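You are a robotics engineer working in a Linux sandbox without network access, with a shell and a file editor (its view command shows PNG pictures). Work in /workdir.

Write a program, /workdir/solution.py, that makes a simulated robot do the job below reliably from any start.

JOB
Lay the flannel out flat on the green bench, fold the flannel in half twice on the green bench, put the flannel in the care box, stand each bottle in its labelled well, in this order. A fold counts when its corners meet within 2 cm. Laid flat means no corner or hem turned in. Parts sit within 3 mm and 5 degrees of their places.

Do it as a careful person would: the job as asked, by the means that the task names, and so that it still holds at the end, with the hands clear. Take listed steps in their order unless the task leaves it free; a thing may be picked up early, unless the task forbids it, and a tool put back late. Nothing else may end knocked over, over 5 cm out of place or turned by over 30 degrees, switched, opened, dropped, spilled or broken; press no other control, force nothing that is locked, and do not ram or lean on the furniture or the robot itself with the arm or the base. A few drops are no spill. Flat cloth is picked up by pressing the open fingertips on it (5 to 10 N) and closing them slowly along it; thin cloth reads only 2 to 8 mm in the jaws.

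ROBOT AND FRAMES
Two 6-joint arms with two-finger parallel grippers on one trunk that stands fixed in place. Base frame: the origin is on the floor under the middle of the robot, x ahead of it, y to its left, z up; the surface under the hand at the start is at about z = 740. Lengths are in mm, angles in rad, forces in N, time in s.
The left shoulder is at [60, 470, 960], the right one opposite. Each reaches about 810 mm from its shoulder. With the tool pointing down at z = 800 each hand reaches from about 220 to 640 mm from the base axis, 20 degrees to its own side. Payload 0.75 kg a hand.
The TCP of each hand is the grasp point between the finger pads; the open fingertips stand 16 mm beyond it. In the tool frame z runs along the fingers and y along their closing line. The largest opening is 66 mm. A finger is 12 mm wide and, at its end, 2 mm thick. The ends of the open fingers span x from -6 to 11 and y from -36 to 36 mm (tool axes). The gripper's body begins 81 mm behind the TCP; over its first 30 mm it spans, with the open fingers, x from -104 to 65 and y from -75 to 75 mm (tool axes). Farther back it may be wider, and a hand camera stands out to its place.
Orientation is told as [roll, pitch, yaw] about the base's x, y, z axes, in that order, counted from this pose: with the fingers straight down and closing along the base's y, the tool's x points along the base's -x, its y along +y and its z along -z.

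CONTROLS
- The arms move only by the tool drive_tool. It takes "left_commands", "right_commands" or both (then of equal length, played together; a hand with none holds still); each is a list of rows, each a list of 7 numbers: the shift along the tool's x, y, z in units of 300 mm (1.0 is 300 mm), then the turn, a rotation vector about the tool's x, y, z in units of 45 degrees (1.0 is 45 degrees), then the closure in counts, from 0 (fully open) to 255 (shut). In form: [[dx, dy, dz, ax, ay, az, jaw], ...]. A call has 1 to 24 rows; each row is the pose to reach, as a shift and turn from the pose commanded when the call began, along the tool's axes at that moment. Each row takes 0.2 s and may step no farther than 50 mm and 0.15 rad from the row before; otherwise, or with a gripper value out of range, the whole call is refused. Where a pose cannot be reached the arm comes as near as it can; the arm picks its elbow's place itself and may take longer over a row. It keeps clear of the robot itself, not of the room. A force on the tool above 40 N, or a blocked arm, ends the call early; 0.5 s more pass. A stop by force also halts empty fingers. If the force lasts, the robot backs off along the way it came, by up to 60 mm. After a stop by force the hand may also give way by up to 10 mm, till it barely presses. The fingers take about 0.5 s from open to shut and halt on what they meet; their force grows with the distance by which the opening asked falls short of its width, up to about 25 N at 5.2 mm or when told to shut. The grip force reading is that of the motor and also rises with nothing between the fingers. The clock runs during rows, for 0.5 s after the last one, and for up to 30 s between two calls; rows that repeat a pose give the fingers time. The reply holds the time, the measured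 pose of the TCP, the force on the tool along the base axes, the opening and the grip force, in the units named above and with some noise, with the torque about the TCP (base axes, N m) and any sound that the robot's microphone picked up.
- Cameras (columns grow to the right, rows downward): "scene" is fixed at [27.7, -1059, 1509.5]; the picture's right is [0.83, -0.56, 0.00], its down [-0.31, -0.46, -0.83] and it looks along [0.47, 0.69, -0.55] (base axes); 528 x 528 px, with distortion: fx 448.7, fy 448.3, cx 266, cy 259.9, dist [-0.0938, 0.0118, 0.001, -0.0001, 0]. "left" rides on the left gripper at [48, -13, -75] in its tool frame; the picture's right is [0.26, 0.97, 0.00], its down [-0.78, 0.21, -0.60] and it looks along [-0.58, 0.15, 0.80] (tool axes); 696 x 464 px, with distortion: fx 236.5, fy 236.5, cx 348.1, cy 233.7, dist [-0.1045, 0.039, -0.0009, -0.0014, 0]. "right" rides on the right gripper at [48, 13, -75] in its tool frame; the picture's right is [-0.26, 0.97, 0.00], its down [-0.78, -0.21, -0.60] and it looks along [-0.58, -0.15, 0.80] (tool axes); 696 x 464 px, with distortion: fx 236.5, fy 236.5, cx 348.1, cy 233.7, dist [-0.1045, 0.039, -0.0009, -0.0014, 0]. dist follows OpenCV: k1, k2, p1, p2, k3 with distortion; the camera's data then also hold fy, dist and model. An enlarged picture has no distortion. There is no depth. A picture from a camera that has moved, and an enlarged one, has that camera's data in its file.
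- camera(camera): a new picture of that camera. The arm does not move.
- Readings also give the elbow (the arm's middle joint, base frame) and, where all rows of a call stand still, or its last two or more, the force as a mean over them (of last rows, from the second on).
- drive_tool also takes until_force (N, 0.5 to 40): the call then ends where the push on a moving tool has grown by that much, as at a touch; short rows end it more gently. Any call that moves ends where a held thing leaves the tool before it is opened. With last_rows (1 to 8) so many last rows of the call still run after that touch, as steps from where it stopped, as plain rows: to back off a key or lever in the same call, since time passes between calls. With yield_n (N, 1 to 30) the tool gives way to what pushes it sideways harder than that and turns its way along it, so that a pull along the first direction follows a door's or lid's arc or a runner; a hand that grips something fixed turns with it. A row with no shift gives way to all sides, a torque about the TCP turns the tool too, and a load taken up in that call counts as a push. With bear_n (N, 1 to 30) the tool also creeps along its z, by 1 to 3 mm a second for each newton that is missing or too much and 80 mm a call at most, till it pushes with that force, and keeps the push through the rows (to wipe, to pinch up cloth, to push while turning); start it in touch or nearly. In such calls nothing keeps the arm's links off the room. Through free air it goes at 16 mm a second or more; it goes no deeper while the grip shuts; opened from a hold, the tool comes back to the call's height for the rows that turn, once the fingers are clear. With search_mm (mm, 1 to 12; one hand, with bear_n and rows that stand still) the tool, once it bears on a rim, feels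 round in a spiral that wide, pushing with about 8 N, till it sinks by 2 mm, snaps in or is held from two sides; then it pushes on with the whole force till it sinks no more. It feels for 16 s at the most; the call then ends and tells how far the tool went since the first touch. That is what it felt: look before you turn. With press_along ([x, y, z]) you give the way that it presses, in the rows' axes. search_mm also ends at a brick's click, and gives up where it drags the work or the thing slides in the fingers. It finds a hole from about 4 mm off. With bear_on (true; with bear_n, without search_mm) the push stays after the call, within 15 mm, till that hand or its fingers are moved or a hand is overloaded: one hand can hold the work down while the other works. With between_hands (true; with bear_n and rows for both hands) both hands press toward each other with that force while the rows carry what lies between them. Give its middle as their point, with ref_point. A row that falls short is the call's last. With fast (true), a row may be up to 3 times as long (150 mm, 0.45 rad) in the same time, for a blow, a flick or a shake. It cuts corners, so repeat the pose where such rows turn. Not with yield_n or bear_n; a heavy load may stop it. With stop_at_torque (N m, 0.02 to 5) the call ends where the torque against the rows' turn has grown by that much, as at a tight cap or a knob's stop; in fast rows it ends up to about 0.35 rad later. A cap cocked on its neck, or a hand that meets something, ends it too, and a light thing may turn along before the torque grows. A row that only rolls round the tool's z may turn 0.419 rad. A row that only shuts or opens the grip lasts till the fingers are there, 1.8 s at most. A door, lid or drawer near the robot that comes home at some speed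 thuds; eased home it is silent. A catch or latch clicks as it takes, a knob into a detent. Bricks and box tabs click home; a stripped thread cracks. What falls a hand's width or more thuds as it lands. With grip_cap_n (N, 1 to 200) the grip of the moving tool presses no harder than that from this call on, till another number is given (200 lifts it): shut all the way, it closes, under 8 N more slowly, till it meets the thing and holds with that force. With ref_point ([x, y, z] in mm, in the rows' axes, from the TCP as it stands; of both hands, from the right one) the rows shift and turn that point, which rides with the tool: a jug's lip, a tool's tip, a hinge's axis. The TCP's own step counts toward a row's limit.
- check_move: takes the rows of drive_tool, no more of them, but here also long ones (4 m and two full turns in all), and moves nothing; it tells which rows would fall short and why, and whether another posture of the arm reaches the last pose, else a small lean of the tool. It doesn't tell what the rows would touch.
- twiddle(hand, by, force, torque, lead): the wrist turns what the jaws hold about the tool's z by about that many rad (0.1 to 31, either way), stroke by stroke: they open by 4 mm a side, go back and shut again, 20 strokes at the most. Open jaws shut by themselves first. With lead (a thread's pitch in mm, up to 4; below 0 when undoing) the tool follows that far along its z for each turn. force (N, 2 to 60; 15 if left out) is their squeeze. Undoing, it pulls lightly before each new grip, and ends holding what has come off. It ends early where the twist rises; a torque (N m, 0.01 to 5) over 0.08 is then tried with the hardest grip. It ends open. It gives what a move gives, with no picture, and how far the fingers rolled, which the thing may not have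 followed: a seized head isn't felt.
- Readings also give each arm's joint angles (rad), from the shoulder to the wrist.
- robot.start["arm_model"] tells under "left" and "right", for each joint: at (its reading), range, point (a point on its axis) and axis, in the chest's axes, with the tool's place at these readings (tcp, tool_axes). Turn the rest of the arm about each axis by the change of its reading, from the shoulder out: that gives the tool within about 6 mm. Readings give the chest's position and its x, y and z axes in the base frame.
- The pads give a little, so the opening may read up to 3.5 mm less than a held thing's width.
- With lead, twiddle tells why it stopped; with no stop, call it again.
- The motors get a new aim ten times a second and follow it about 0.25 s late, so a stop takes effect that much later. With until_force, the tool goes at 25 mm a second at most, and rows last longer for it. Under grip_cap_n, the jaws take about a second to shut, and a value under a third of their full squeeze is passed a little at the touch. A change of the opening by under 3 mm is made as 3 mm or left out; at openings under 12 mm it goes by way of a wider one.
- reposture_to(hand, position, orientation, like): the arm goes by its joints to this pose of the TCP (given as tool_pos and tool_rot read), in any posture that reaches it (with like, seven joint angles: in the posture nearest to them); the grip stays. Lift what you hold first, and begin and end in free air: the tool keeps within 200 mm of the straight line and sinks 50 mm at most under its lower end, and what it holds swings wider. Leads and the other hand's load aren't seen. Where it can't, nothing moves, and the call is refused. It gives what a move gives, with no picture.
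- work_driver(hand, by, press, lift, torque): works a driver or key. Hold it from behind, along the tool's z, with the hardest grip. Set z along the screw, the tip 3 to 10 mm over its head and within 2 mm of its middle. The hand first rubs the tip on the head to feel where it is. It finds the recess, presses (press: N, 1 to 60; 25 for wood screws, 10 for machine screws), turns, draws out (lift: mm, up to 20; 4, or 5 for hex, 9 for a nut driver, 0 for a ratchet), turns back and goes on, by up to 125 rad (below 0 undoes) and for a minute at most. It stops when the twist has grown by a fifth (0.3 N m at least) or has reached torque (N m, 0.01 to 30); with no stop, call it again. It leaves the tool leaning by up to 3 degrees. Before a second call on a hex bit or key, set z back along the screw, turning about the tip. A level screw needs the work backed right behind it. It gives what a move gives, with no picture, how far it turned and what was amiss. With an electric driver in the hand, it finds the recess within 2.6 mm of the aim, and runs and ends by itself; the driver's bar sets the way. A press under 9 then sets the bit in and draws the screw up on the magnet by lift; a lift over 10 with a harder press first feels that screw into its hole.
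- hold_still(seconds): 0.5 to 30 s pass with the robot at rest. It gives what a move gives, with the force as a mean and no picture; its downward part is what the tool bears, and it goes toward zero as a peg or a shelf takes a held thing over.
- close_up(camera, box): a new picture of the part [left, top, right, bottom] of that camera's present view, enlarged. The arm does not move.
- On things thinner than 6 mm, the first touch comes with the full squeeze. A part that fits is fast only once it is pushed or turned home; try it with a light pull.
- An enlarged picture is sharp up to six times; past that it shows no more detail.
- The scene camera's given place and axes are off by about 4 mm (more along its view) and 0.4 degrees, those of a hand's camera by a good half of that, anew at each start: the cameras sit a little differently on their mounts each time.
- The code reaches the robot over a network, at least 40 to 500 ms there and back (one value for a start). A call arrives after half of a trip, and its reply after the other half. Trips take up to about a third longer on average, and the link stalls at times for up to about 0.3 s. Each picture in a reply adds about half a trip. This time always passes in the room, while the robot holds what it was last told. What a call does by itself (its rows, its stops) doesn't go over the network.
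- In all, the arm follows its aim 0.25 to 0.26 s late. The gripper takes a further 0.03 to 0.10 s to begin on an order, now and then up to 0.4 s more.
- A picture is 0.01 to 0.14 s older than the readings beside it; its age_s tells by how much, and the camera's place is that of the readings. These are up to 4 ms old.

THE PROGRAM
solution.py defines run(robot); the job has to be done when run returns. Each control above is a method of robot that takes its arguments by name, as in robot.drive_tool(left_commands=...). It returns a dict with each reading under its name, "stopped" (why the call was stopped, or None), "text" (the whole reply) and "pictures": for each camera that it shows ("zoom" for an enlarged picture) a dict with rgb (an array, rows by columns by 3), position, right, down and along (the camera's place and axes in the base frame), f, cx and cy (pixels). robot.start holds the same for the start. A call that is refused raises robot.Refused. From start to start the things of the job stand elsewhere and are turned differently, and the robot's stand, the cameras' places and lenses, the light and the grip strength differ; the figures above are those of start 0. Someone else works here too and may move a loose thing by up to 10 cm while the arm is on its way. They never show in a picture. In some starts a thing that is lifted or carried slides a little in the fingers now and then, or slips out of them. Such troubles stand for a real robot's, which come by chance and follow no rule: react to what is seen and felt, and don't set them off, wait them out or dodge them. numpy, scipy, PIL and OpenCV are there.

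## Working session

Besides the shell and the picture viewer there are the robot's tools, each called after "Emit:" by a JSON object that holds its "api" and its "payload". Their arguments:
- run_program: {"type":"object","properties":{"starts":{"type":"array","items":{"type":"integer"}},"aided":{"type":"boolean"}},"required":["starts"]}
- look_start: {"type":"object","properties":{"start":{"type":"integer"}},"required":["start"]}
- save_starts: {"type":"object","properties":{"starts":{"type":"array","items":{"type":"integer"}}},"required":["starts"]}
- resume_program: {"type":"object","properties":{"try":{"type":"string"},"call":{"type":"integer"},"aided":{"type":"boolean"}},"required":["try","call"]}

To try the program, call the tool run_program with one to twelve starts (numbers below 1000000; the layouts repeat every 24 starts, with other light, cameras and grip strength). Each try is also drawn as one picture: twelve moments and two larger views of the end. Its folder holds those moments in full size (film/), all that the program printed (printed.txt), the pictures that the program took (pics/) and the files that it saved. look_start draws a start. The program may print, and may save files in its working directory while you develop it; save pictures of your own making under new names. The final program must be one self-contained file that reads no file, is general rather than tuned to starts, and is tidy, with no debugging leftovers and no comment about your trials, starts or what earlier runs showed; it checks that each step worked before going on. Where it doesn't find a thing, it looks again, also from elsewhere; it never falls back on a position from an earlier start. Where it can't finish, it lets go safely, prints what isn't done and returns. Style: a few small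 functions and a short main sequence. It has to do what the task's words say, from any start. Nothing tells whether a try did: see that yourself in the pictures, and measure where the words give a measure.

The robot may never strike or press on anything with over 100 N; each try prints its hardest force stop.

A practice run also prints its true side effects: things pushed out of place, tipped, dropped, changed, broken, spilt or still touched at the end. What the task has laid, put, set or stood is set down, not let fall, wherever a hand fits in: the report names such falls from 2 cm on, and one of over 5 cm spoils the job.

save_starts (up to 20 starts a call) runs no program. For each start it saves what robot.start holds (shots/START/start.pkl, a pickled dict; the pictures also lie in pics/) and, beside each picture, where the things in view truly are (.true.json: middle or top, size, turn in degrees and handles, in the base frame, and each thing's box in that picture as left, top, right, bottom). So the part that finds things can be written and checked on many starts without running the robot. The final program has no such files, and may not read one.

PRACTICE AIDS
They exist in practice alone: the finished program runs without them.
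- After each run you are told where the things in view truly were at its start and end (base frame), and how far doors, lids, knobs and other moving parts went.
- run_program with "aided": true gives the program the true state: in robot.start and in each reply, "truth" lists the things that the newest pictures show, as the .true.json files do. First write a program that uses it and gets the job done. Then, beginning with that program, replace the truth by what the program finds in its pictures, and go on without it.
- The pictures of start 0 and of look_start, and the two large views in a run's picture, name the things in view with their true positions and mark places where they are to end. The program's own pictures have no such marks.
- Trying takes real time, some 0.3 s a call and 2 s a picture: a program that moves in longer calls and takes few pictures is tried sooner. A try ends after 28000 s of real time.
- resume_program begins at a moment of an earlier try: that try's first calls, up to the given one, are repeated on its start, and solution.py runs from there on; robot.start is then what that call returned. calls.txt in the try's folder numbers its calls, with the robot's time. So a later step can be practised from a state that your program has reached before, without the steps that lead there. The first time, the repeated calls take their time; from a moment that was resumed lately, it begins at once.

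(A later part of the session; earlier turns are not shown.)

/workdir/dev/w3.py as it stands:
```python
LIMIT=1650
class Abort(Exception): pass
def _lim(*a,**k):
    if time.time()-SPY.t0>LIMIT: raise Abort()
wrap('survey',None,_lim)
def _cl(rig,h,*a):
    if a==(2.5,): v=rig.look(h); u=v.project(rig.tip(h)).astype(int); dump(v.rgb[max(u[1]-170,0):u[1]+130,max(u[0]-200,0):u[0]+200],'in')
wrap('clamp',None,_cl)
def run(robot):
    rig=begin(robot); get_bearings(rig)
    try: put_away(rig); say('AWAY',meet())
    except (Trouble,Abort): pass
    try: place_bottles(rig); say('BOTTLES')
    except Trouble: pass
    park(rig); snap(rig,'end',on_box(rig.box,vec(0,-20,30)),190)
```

View /workdir/dev/m0.png

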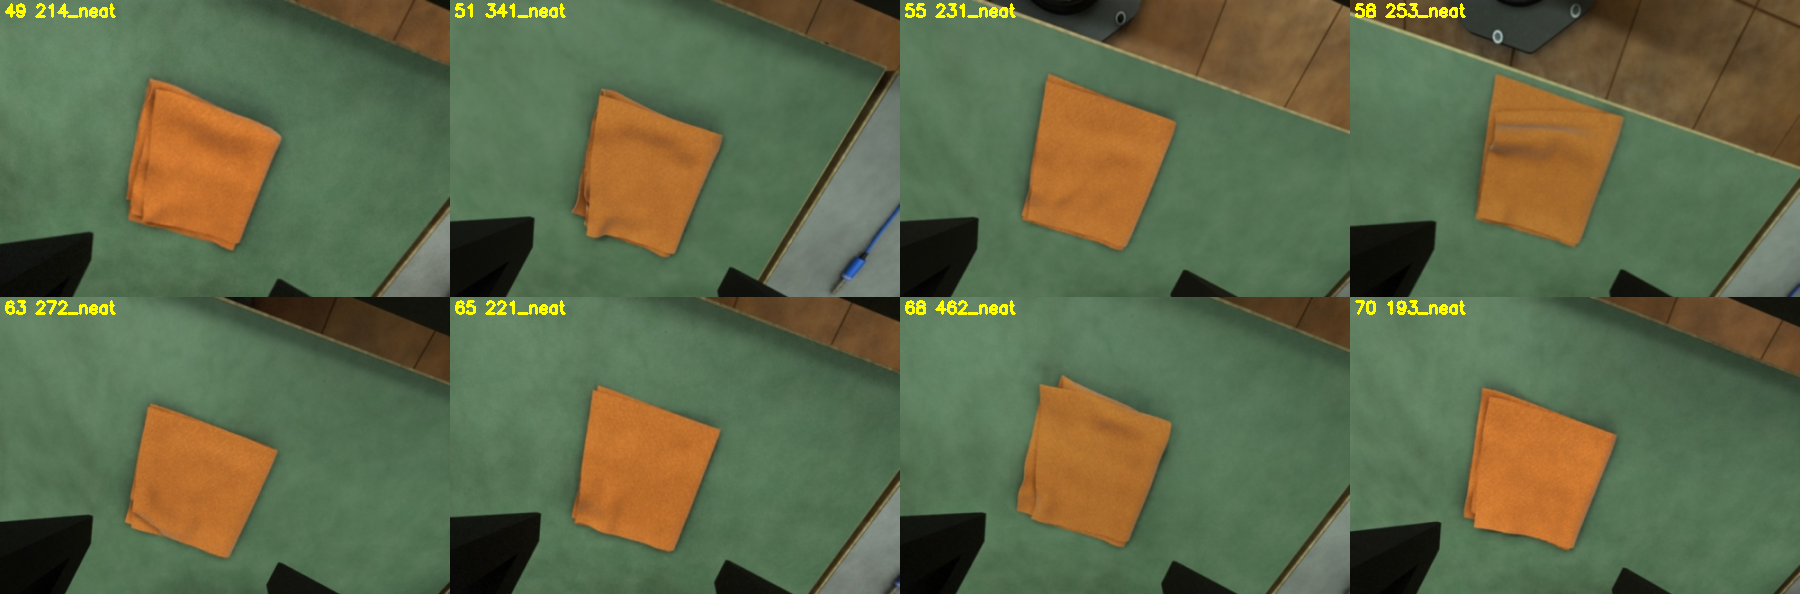

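```bash
cd /workdir; wc -l src/*.py dev/w3.py; cat src/core.py
```

```text
  244 src/bottles.py
  478 src/cloth.py
  528 src/core.py
  129 src/dbg.py
  229 src/fold.py
   29 src/main.py
   15 dev/w3.py
 1652 total
"""Lay the flannel flat, fold it twice, put it in the care box and stand the bottles in their wells."""
import copy
import math

import cv2
import numpy as np
from scipy.optimize import least_squares
from scipy.spatial.transform import Rotation

# The robot (mm, rad).
HANDS = ("left", "right")
SIDE = {"left": 1, "right": -1}
OTHER = {"left": "right", "right": "left"}
SHOULDER = {hand: np.array([60.0, 470.0 * SIDE[hand], 960.0]) for hand in HANDS}
UPPER_ARM, FOREARM, HAND_LENGTH, TIP, OPEN = 305.9, 300.0, 199.7, 16.0, 66.0
WRIST_REACH, LOWEST_RISE, LEAST_BEND = 566.0, 0.38, 0.15
HAND_BALLS = np.array([[0, 0, -22, 22], [0, 0, -65, 40], [0, 48, -120, 36], [0, -48, -120, 36], [48, 0, -100, 22],
                       [-50, 0, -135, 36], [-100, 0, -125, 38], [0, 0, -165, 42]], float)
FINGER_BALLS = np.array([[0, 38, -12, 12], [0, -38, -12, 12], [0, 45, -50, 18], [0, -45, -50, 18]], float)
FINGERS_DOWN = np.diag([-1.0, 1.0, -1.0])
AHEAD, LEFT, UP = np.eye(3)
STILL = np.zeros(3)

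# The things (mm); places on the box count from the middle of its compartment.
TOP = 740.0
BENCH_HALF = np.array([297.0, 547.0])
BENCH_COLOUR = np.array([85.0, 115.0, 85.0])
GLARE = 245  # a red this bright is overexposed
BOX_CORNERS = np.array([[108.0, 109, 0], [-108, 109, 0], [-108, -161, 0], [108, -161, 0]])
BOX_HEIGHT, STRIP, WELLS = 32.0, 26.0, -130.5  # the heights of its walls and of the strip with the wells, and the strip's y
BOTTLES = {"oil": (14.0, 90.0, 1.05), "polish": (18.0, 102.0, 1.8)}  # radius, height, red over green
CLOTH = 300.0
NEAR = 290.0  # the nearest x at which the hands have room to work
HEMS = {False: {0, 3}, True: {1, 2}}  # the numbers of the corners of the near and of the far hem
ROUNDS, ATTEMPTS = 14, 4


class Trouble(Exception):
    """A step has not worked."""


# ---------------------------------------------------------------- geometry

def vec(*parts):
    return np.array(parts, float)


def norm(v):
    return np.linalg.norm(v, axis=-1)


def unit(v):
    return v / np.maximum(norm(v), 1e-9)[..., None]


def level(v):
    return unit(v * [1, 1, 0])


def at_height(point, height):
    return vec(point[0], point[1], TOP + height)


def turn(rotvec):
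    return Rotation.from_rotvec(rotvec).as_matrix()


def turn_between(old, new):
    return Rotation.from_matrix(new @ old.T).as_rotvec()


def bearing(v):
    return math.atan2(v[1], v[0])


def toward(angle):
    return vec(math.cos(angle), math.sin(angle), 0)


def facing(yaw, tilt=0.0):
    """Tool axes with the fingers leaning by tilt toward yaw; they close along a level line."""
    return turn(UP * yaw) @ turn(vec(0, -tilt, 0)) @ FINGERS_DOWN


def tilt_of(axes):
    return math.acos(min(-axes[2, 2], 1))


def arm_slopes(to_wrist):
    """The angles at which the upper arm and the forearm rise."""
    span, slope = min(norm(to_wrist), UPPER_ARM + FOREARM - 1), math.atan2(to_wrist[2], norm(to_wrist[:2]))
    return (slope + math.acos((UPPER_ARM ** 2 + span ** 2 - FOREARM ** 2) / (2 * UPPER_ARM * span)),
            slope - math.acos((FOREARM ** 2 + span ** 2 - UPPER_ARM ** 2) / (2 * FOREARM * span)))


def overreach(hand, tip, axes):
    """By about how many mm the arm is too short for this pose, if the wrist is to stay bent downward."""
    to_wrist = tip - (HAND_LENGTH + TIP) * axes[:, 2] - SHOULDER[hand]
    upper, fore = arm_slopes(to_wrist)
    bend = fore - math.atan2(axes[2, 2], axes[:, 2] @ level(to_wrist))
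    return max(norm(to_wrist) - WRIST_REACH, 250 * (LOWEST_RISE - upper), 150 * (LEAST_BEND - bend), 0)


def reaches(hand, tip, axes):
    return overreach(hand, tip, axes) == 0


def reaching(hand, tip, spin=0.0, tilt=0.0):
    """A pose with the fingertips at tip, leaning no more than the arm's length asks for."""
    yaw = bearing(tip - SHOULDER[hand]) + spin
    return tip, min((facing(yaw, t) for t in np.arange(tilt, 1.5, 0.02)), key=lambda axes: overreach(hand, tip, axes))


def leaned(hand, tip, axes):
    """The pose, with its fingers swung away from the shoulder as far as the arm's length asks for."""
    about = np.cross(level(tip - SHOULDER[hand]), UP)
    options = turn(np.outer(np.arange(0, 1.4, 0.02), about)) @ axes
    return tip, min(options, key=lambda option: overreach(hand, tip, option))


def joint_lines(hand, tcp, axes):
    """Direction of, and a point on, each joint's axis with the tool at this pose."""
    shoulder, wrist = SHOULDER[hand], tcp - HAND_LENGTH * axes[:, 2]
    ahead = toward(bearing(wrist - shoulder))
    across = np.cross(UP, ahead)
    slope = arm_slopes(wrist - shoulder)[0]
    elbow = shoulder + UPPER_ARM * (ahead * math.cos(slope) + UP * math.sin(slope))
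    forearm = unit(wrist - elbow)
    bend = unit(np.cross(forearm, axes[:, 2]))
    bend *= 1 if bend @ across >= 0 else -1
    return (np.array([UP, across, across, forearm, bend, axes[:, 2]]),
            np.array([shoulder, shoulder, elbow, wrist, wrist, wrist]))


def balls(hand, tip, axes):
    """Middles and radii of balls that cover the hand and the forearm."""
    elbow, wrist = joint_lines(hand, tip - TIP * axes[:, 2], axes)[1][2:4]
    return (np.vstack([tip + HAND_BALLS[:, :3] @ axes.T, np.linspace(wrist, elbow, 5)]),
            np.r_[HAND_BALLS[:, 3], [42] * 5])


def room_between(one, other):
    return (norm(one[0][:, None] - other[0]) - one[1][:, None] - other[1]).min()


def true_pose(lines, tcp, axes, error):
    """Where the tool is, given its read pose and the offsets of the joints (0-5) and stand (6-11)."""
    directions, points = lines
    turns = turn(np.vstack([error[9:12], directions * error[:6, None]]))
    for rotation, point in zip(turns[::-1], [*points[::-1], points[0]]):
        tcp, axes = point + rotation @ (tcp - point), rotation @ axes
    return tcp + error[6:9], axes


# ---------------------------------------------------------------- pictures

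class View:
    """A picture, with its colours scaled to the bench's green, and its camera."""

    def __init__(self, picture, gain):
        self.position = vec(*picture["position"])
        self.axes = np.array([picture["right"], picture["down"], picture["along"]], float)
        self.focal = vec(picture["f"], picture.get("fy", picture["f"]))
        self.centre = vec(picture["cx"], picture["cy"])
        self.dist = vec(*picture.get("dist", [0] * 5))
        rgb = cv2.GaussianBlur(picture["rgb"].astype(np.float32), (0, 0), 0.7)
        green = (rgb[..., 1] > 1.08 * np.maximum(rgb[..., 0], rgb[..., 2])) & (rgb[..., 1] > 35)
        self.gain = BENCH_COLOUR / np.median(rgb[green], 0) if green.mean() > 0.03 else gain
        self.rgb = rgb * self.gain.astype(np.float32)
        self.rgb[..., 0] = np.where(rgb[..., 0] > GLARE, self.rgb.max(-1), self.rgb[..., 0])

    def moved(self, rotation, position):
        view = copy.copy(self)
        view.axes, view.position = self.axes @ rotation.T, position
        return view

    def project(self, points):
        local = (points - self.position) @ self.axes.T
        depth = np.maximum(local[..., 2], 1e-3)
        x, y = local[..., 0] / depth, local[..., 1] / depth
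        k1, k2, p1, p2, k3 = self.dist
        r2 = np.minimum(x * x + y * y, 6)
        radial = 1 + r2 * (k1 + r2 * (k2 + r2 * k3))
        bent = np.stack([x * radial + 2 * p1 * x * y + p2 * (r2 + 2 * x * x),
                         y * radial + 2 * p2 * x * y + p1 * (r2 + 2 * y * y)], -1)
        return np.clip(self.centre + self.focal * bent, -1e4, 1e4)

    def rays(self, pixels):
        bent = ((pixels - self.centre) / self.focal).reshape(-1, 1, 2)
        flat = cv2.undistortPointsIter(bent, np.eye(3), self.dist, None, None, (3, 30, 1e-7))
        return unit(np.c_[flat[:, 0], np.ones(len(flat))] @ self.axes)

    def colours(self, pixels):
        """Colours at a 2-D array of pixels; black outside the picture."""
        return cv2.remap(self.rgb, pixels.astype(np.float32), None, cv2.INTER_LINEAR)

    def from_above(self, points):
        return self.colours(self.project(points))


def is_green(rgb):
    return (rgb[..., 1] > 1.15 * np.maximum(rgb[..., 0], rgb[..., 2])) & (rgb[..., 1] > 22)


def is_blue(rgb):
    return (rgb[..., 2] > 1.12 * rgb[..., 0]) & (rgb[..., 2] > 0.95 * rgb[..., 1]) & (rgb[..., 2] > 12)


def is_warm(rgb):
    return (rgb[..., 0] > 0.92 * rgb[..., 1]) & (rgb[..., 0] > 1.15 * rgb[..., 2]) & (rgb[..., 1] > 30)


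def is_orange(rgb, gain):
    glaring = (rgb[..., 0] > GLARE * gain[0]) & (rgb[..., 1] > 1.3 * rgb[..., 2])
    return glaring | (rgb[..., 0] > 1.25 * rgb[..., 1]) & (rgb[..., 0] > 1.6 * rgb[..., 2]) & (rgb[..., 0] > 30)


def grid(middle, half, step, height=0.0):
    """Points of a level plane, as rows along x and columns along y."""
    xs, ys = (np.arange(-h, h + step / 2, step) for h in np.broadcast_to(half, 2))
    return np.stack(np.meshgrid(middle[0] + xs, middle[1] + ys, [TOP + height], indexing="ij"), -1)[:, :, 0]


# ---------------------------------------------------------------- the robot

class Rig:
    """The robot and what is known of its errors. A pose is the fingertips' place and the tool's axes."""

    def __init__(self, robot):
        self.robot, self.reading = robot, robot.start
        self.gap = {hand: OPEN if robot.start[hand + "_finger_gap"] > 12 else 0.0 for hand in HANDS}
        self.error = {"left": np.zeros(18), "right": np.zeros(18), "scene": np.zeros(6)}
        self.gain = {camera: np.ones(3) for camera in self.error}
        self.scene = self.picture("scene")
        self.bench = self.box = None
        self.held = self.gripped = None  # a held bottle's foot in the tool's axes, and those axes while it stood upright

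    def read(self, hand):
        axes = Rotation.from_euler("xyz", self.reading[hand + "_tool_rot"]).as_matrix() @ FINGERS_DOWN
        return vec(*self.reading[hand + "_tool_pos"]), axes

    def corrected(self, hand, tcp, axes):
        tcp, axes = true_pose(joint_lines(hand, tcp, axes), tcp, axes, self.error[hand])
        return tcp + TIP * axes[:, 2], axes

    def pose(self, hand):
        return self.corrected(hand, *self.read(hand))

    def tip(self, hand):
        return self.pose(hand)[0]

    def as_read(self, hand, tip, axes):
        """The reading at which the fingertips truly have this pose."""
        tcp, read_axes = tip - TIP * axes[:, 2], axes
        for _ in range(3):
            got_tip, got_axes = self.corrected(hand, tcp, read_axes)
            tcp, read_axes = tcp + tip - got_tip, axes @ got_axes.T @ read_axes
        return tcp, read_axes

    def drive(self, shifts, may_stop=False, **options):
        """One call. shifts: for each hand, rows of (shift, turn, gap) in the base's axes."""
        commands = {}
        for hand, rows in shifts.items():
            axes = self.read(hand)[1]
            commands[hand + "_commands"] = [
                np.r_[shift @ axes / 300, rotvec @ axes / (math.pi / 4), 255 * (1 - gap / OPEN)].tolist()
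                for shift, rotvec, gap in rows]
            self.gap[hand] = rows[-1][2]
        try:
            self.reading = self.robot.drive_tool(**commands, **options)
        except self.robot.Refused as refusal:
            raise Trouble(f"a move was refused: {refusal}") from None
        if self.reading["stopped"] and not may_stop:
            raise Trouble(self.reading["stopped"])
        return self.reading["stopped"]

    def move(self, paths, step=42.0, ease=1, **options):
        """Takes each hand through its list of poses, the hands keeping in step.

        Speed changes are spread over ease rows; five rows keep a hanging cloth from swinging."""
        poses = {hand: [self.read(hand)] for hand in paths}
        for k in range(max(map(len, paths.values()))):
            legs = {}
            for hand, path in paths.items():
                (tcp, axes), goal = poses[hand][-1], self.as_read(hand, *path[min(k, len(path) - 1)])
                legs[hand] = tcp, axes, goal[0] - tcp, turn_between(axes, goal[1])
            count = max(math.ceil(max(norm(leg[2]) / step, norm(leg[3]) / 0.12, 1)) for leg in legs.values())
            for hand, (tcp, axes, shift, rotvec) in legs.items():
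                poses[hand] += [(tcp + shift * f, turn(rotvec * f) @ axes) for f in np.arange(1, count + 1) / count]
        total = len(poses[hand]) - 1
        size = math.ceil(total / math.ceil(total / (25 - ease)))
        for first in range(0, total, size):
            shifts = {}
            for hand, path in poses.items():
                tcp, axes = path[first]
                rows = np.array([np.r_[p - tcp, turn_between(axes, a)] for p, a in path[first:first + size + 1]])
                rows = np.pad(rows, ((ease - 1, ease - 1), (0, 0)), "edge")
                rows = [rows[k:k + ease].mean(0) for k in range(1, len(rows) - ease + 1)]
                shifts[hand] = [(row[:3], row[3:], self.gap[hand]) for row in rows]
            if self.drive(shifts, **options):
                return True
        return False

    def play(self, stations, **options):
        """One call with a row for each of these stations, which give the hands' poses."""
        shifts = {}
        for hand in stations[0]:
            tcp, axes = self.read(hand)
            goals = [self.as_read(hand, *station[hand]) for station in stations]
            shifts[hand] = [(goal[0] - tcp, turn_between(axes, goal[1]), self.gap[hand]) for goal in goals]
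        self.drive(shifts, **options)

    def settle(self, goals, within=1.5, angle=0.012):
        """Brings the hands to these poses, making up for the sag and friction of the joints, unless one stands on something."""
        for _ in range(5):
            off = {hand: [goal] for hand, goal in goals.items()
                   if norm(goal[0] - self.tip(hand)) > within or norm(turn_between(self.pose(hand)[1], goal[1])) > angle}
            if not off or any(self.reading[hand + "_ft_force"][2] > 13 for hand in off):
                break
            self.move(off)

    def unwind(self, hand):
        """Turns a wrist that has flipped over back to its usual posture; the hand must be empty and in free air."""
        joints = self.reading[hand + "_joint angles"]
        if abs(joints[4]) > 1.9 or joints[5] < 0 or abs(joints[6]) > 2.9:
            way = toward(-SIDE[hand] * np.clip(joints[0], -0.8, 0.8))
            tcp, axes = self.as_read(hand, *reaching(hand, SHOULDER[hand] + 350 * way + 80 * UP))
            try:
                self.reading = self.robot.reposture_to(
                    hand=hand, position=tcp.tolist(), like=[*joints[:4], 0.0, 1.5, 0.0],
                    orientation=Rotation.from_matrix(axes @ FINGERS_DOWN).as_euler("xyz").tolist())
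            except self.robot.Refused as refusal:
                raise Trouble(f"the {hand} wrist cannot be turned back: {refusal}") from None

    def grip(self, hands, gap):
        self.drive({hand: [(STILL, STILL, gap)] * 2 for hand in hands})

    def opening(self, hand):
        return self.reading[hand + "_finger_gap"]

    def bear(self, shifts, force, **options):
        """Plays these rows with the hands pressing down."""
        down = unit(sum(-UP @ self.read(hand)[1] for hand in shifts))
        return self.drive(shifts, may_stop=True, bear_n=force, press_along=down.tolist(), **options)

    def picture(self, camera, box=None):
        if box is None:
            picture = self.robot.camera(camera=camera)["pictures"][camera]
        else:
            picture = self.robot.close_up(camera=camera, box=[int(b) for b in box])["pictures"]["zoom"]
        view = View(picture, self.gain[camera])
        view.camera, self.gain[camera] = camera, view.gain
        if camera in HANDS:
            view.tool = self.read(camera)
            view.lines = joint_lines(camera, *view.tool)
        return view

    def look(self, camera, box=None):
        return placed(self.picture(camera, box), self.error[camera])

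    def enlarged(self, point, radius):
        """The scene camera's picture of a ball, without corrections."""
        half = np.clip(radius * self.scene.focal[0] / norm(point - self.scene.position), 44, 260)
        middle = np.clip(self.scene.project(point), half, np.array(self.scene.rgb.shape[1::-1]) - 1 - half)
        return self.picture("scene", [*(middle - half), *(middle + half)])

    def look_at(self, point, radius):
        return placed(self.enlarged(point, radius), self.error["scene"])


def placed(view, error):
    """The view with its camera where it truly is; a hand's error ends with that of its camera's mount."""
    if view.camera == "scene":
        return view.moved(turn(error[:3]), view.position + error[3:6])
    tcp, axes = view.tool
    true_tcp, true_axes = true_pose(view.lines, tcp, axes, error)
    return view.moved(true_axes @ turn(error[15:18]) @ axes.T,
                      true_tcp + true_axes @ ((view.position - tcp) @ axes + error[12:15]))


# ---------------------------------------------------------------- the bench, the box and the calibration

def on_box(box, points):
    """Base-frame places of points given on the box, whose place is (x, y, yaw)."""
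    return at_height(box, 0) + points @ turn(UP * box[2]).T


def off_box(box, points):
    """How far these points lie outside the box's outline."""
    local = ((points - at_height(box, 0)) @ turn(UP * box[2]))[..., :2]
    return np.maximum(local - BOX_CORNERS[0, :2], BOX_CORNERS[2, :2] - local).max(-1)


def borders(bench, box, eye):
    """Points along the borders of the green as seen from eye, the way to the green, and which are the box's."""
    points, normals, of_box = [], [], []
    signs = np.array([[1, 1], [1, -1], [-1, -1], [-1, 1]])
    for corners, boxed in ((np.c_[bench + signs * BENCH_HALF, [TOP] * 4], False), (on_box(box, BOX_CORNERS), True)):
        for a, b in zip(corners, np.roll(corners, -1, 0)):
            normal = unit(np.cross(b - a, UP))
            line = a + np.outer(np.linspace(0.05, 0.95, 16 if boxed else 36), b - a)
            points.append(line + UP * BOX_HEIGHT * (boxed and (eye - a) @ normal < 0))
            normals += [normal] * len(line)
            of_box += [boxed] * len(line)
    return np.vstack(points), np.array(normals), np.array(of_box)


def find_borders(view, points, normals, of_box, window):
    """Looks across each expected border for the step into green: its pixel, its normal, whether it shows."""
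    pixels = view.project(points)
    along = unit(view.project(points + np.cross(normals, UP)) - pixels)
    across = np.c_[along[:, 1], -along[:, 0]]
    across *= np.sign(((view.project(points + normals) - pixels) * across).sum(1))[:, None]
    steps = np.arange(-window - 3, window + 3.1, 0.5)
    rgb = view.colours(pixels[:, None] + across[:, None] * steps[:, None])
    greenness = np.maximum(rgb[..., 1] - np.maximum(rgb[..., 0], rgb[..., 2]), -12)
    slope = greenness[:, 7:-5] - greenness[:, 5:-7]
    other = np.where(of_box[:, None], is_blue(rgb), is_warm(rgb))
    likely = is_green(rgb)[:, 11:-1] & (other[:, 1:-11] | other[:, 3:-9])
    slope_at = slope * cv2.dilate(likely.astype(np.uint8), np.ones((1, 7)))
    best = np.clip(slope_at.argmax(1), 1, slope.shape[1] - 2)
    before, peak, after = (slope[np.arange(len(best)), best + k] for k in (-1, 0, 1))
    fraction = np.clip(0.5 * (before - after) / (before - 2 * peak + after - 1e-6), -1, 1)
    shows = (slope_at.max(1) > 4) & (best == slope_at.argmax(1)) & ((points - view.position) @ view.axes[2] > 30)
    shows &= (pixels > 8).all(1) & (pixels < np.array(view.rgb.shape[1::-1]) - 8).all(1)
    return pixels + across * (steps[best + 6] + 0.5 * fraction)[:, None], across, shows


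def fit_borders(views, model, guess, spread, windows):
    """Finds the values at which model(view, values) = (placed view, border points...) fits the pictures."""
    values = guess
    for window in windows:
        seen = []
        for view in views:
            camera, outline = model(view, values)
            seen.append(find_borders(camera, *outline, window))

        def misfit(trial):
            parts = []
            for view, (pixels, across, shows) in zip(views, seen):
                camera, outline = model(view, trial)
                parts.append(((camera.project(outline[0][shows]) - pixels[shows]) * across[shows]).sum(1))
            return np.concatenate([*parts, (trial - guess) / spread * max(window / 4, 2)])

        fit = least_squares(misfit, values, x_scale=spread, loss="soft_l1", f_scale=window / 6, max_nfev=6)
        values = fit.x
    rest = np.abs(fit.fun[:-len(guess)])
    return values, np.median(rest) if len(rest) > 25 else np.inf


def best_place(points, score, size):
    """The middle of the rectangle of this size (in cells) that holds the greatest score."""
    total = cv2.boxFilter(score.astype(np.float32), -1, (size[1], size[0]), borderType=cv2.BORDER_CONSTANT)
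    return points[np.unravel_index(total.argmax(), total.shape)], total.max()


def rough_box(view, bench):
    points = grid(bench, BENCH_HALF, 4, BOX_HEIGHT / 2)
    rgb = view.from_above(points)
    place, share = best_place(points, 1.0 * (is_blue(rgb) & (rgb[..., 2] > 1.25 * rgb[..., 0])) - is_green(rgb), (54, 54))
    if share < 0.15:
        raise Trouble("the care box is not to be seen")
    return vec(place[0], place[1], 0)


def find_bench(rig):
    """Finds the bench and the box, and with them where the scene camera truly is."""
    view = rig.picture("scene")
    points = grid(vec(550, 0), (500, 1000), 4)
    rgb = view.from_above(points)
    place, share = best_place(points, 1.0 * is_green(rgb) - (is_warm(rgb) & (rgb[..., 1] > 70)), (148, 273))
    if share < 0.25:
        raise Trouble("the green bench is not to be seen")
    views = [rig.enlarged(place + vec(0, y, 0), 400) for y in (-290, 290)]

    def model(view, values):
        return placed(view, values), borders(values[6:8], values[8:], view.position)

    guess = np.r_[np.zeros(6), place[:2], rough_box(view, place)]
    spread = vec(*[0.007] * 3, *[4] * 3, *[30] * 4, 0.1)
    values, rest = fit_borders(views, model, guess, spread, (20, 12, 6, 4, 3))
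    if rest > 0.8:
        raise Trouble("the borders of the bench do not fit the picture")
    rig.error["scene"], rig.bench, rig.box = values[:6], values[6:8], values[8:]


def parked(rig, hand, choice=0):
    """A drawn-back pose in which the arm hides least, or next to least, of the bench from the scene camera."""
    eye = rig.scene.position
    sights = unit(grid(vec(480, -70), (220, 450), 55).reshape(-1, 3) - eye)
    poses = [(SHOULDER[hand] + 250 * toward(-SIDE[hand] * yaw) + vec(0, 0, 60), facing(-SIDE[hand] * yaw, 0.2))
             for yaw in (0.0, 0.5, -0.5, 1.0, -1.0, -1.4)]

    def hidden(pose):
        wrist = joint_lines(hand, *pose)[1][3]
        parts = np.linspace(wrist, pose[0], 4) - eye
        return (norm(np.cross(sights[:, None], parts)).min(1) < 110).sum()

    return sorted(poses, key=hidden)[choice]


def park(rig, hands=HANDS, choice=0):
    """Lifts the hands clear of the things on the bench and draws them back."""
    paths = {}
    for hand in hands:
        tip, axes = rig.pose(hand)
        paths[hand] = [(tip + max(TOP + 150 - tip[2], 0) * unit(UP - 0.5 * axes[:, 2]), axes), parked(rig, hand, choice)]
    rig.move(paths)


def calibrate(rig, hand):
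    """Shows the hand's camera the bench from several postures and works out the arm's errors."""
    views = []
    for yaw, reach, height, tilt, spin in ((0.1, 300, 330, 0.1, 0.0), (0.2, 400, 240, 0.0, 1.4),
                                           (0.55, 420, 170, 0.1, 0.9), (0.8, 620, 210, 0.65, 0.0),
                                           (0.8, 430, 190, 0.1, -0.7), (0.5, 380, 280, 0.0, -1.4),
                                           (0.3, 560, 200, 0.5, -0.3), (0.7, 270, 340, 0.7, 0.0)):
        tip = at_height(SHOULDER[hand] + reach * toward(-SIDE[hand] * yaw), height)
        rig.move({hand: [reaching(hand, tip, -SIDE[hand] * spin, tilt)]})
        rig.grip([hand], OPEN)
        views.append(rig.picture(hand))
    park(rig, [hand])
    outlines = {id(view): borders(rig.bench, rig.box, view.position) for view in views}
    spread = np.repeat([0.04, 0.05, 6, 0.005, 2.5, 0.005], 3)
    rig.error[hand], rest = fit_borders(views, lambda view, values: (placed(view, values), outlines[id(view)]),
                                        np.zeros(18), spread, (30, 18, 10, 6, 4, 3))
    if rest > 0.8:
        raise Trouble(f"the {hand} hand's pictures do not fit the bench")
```

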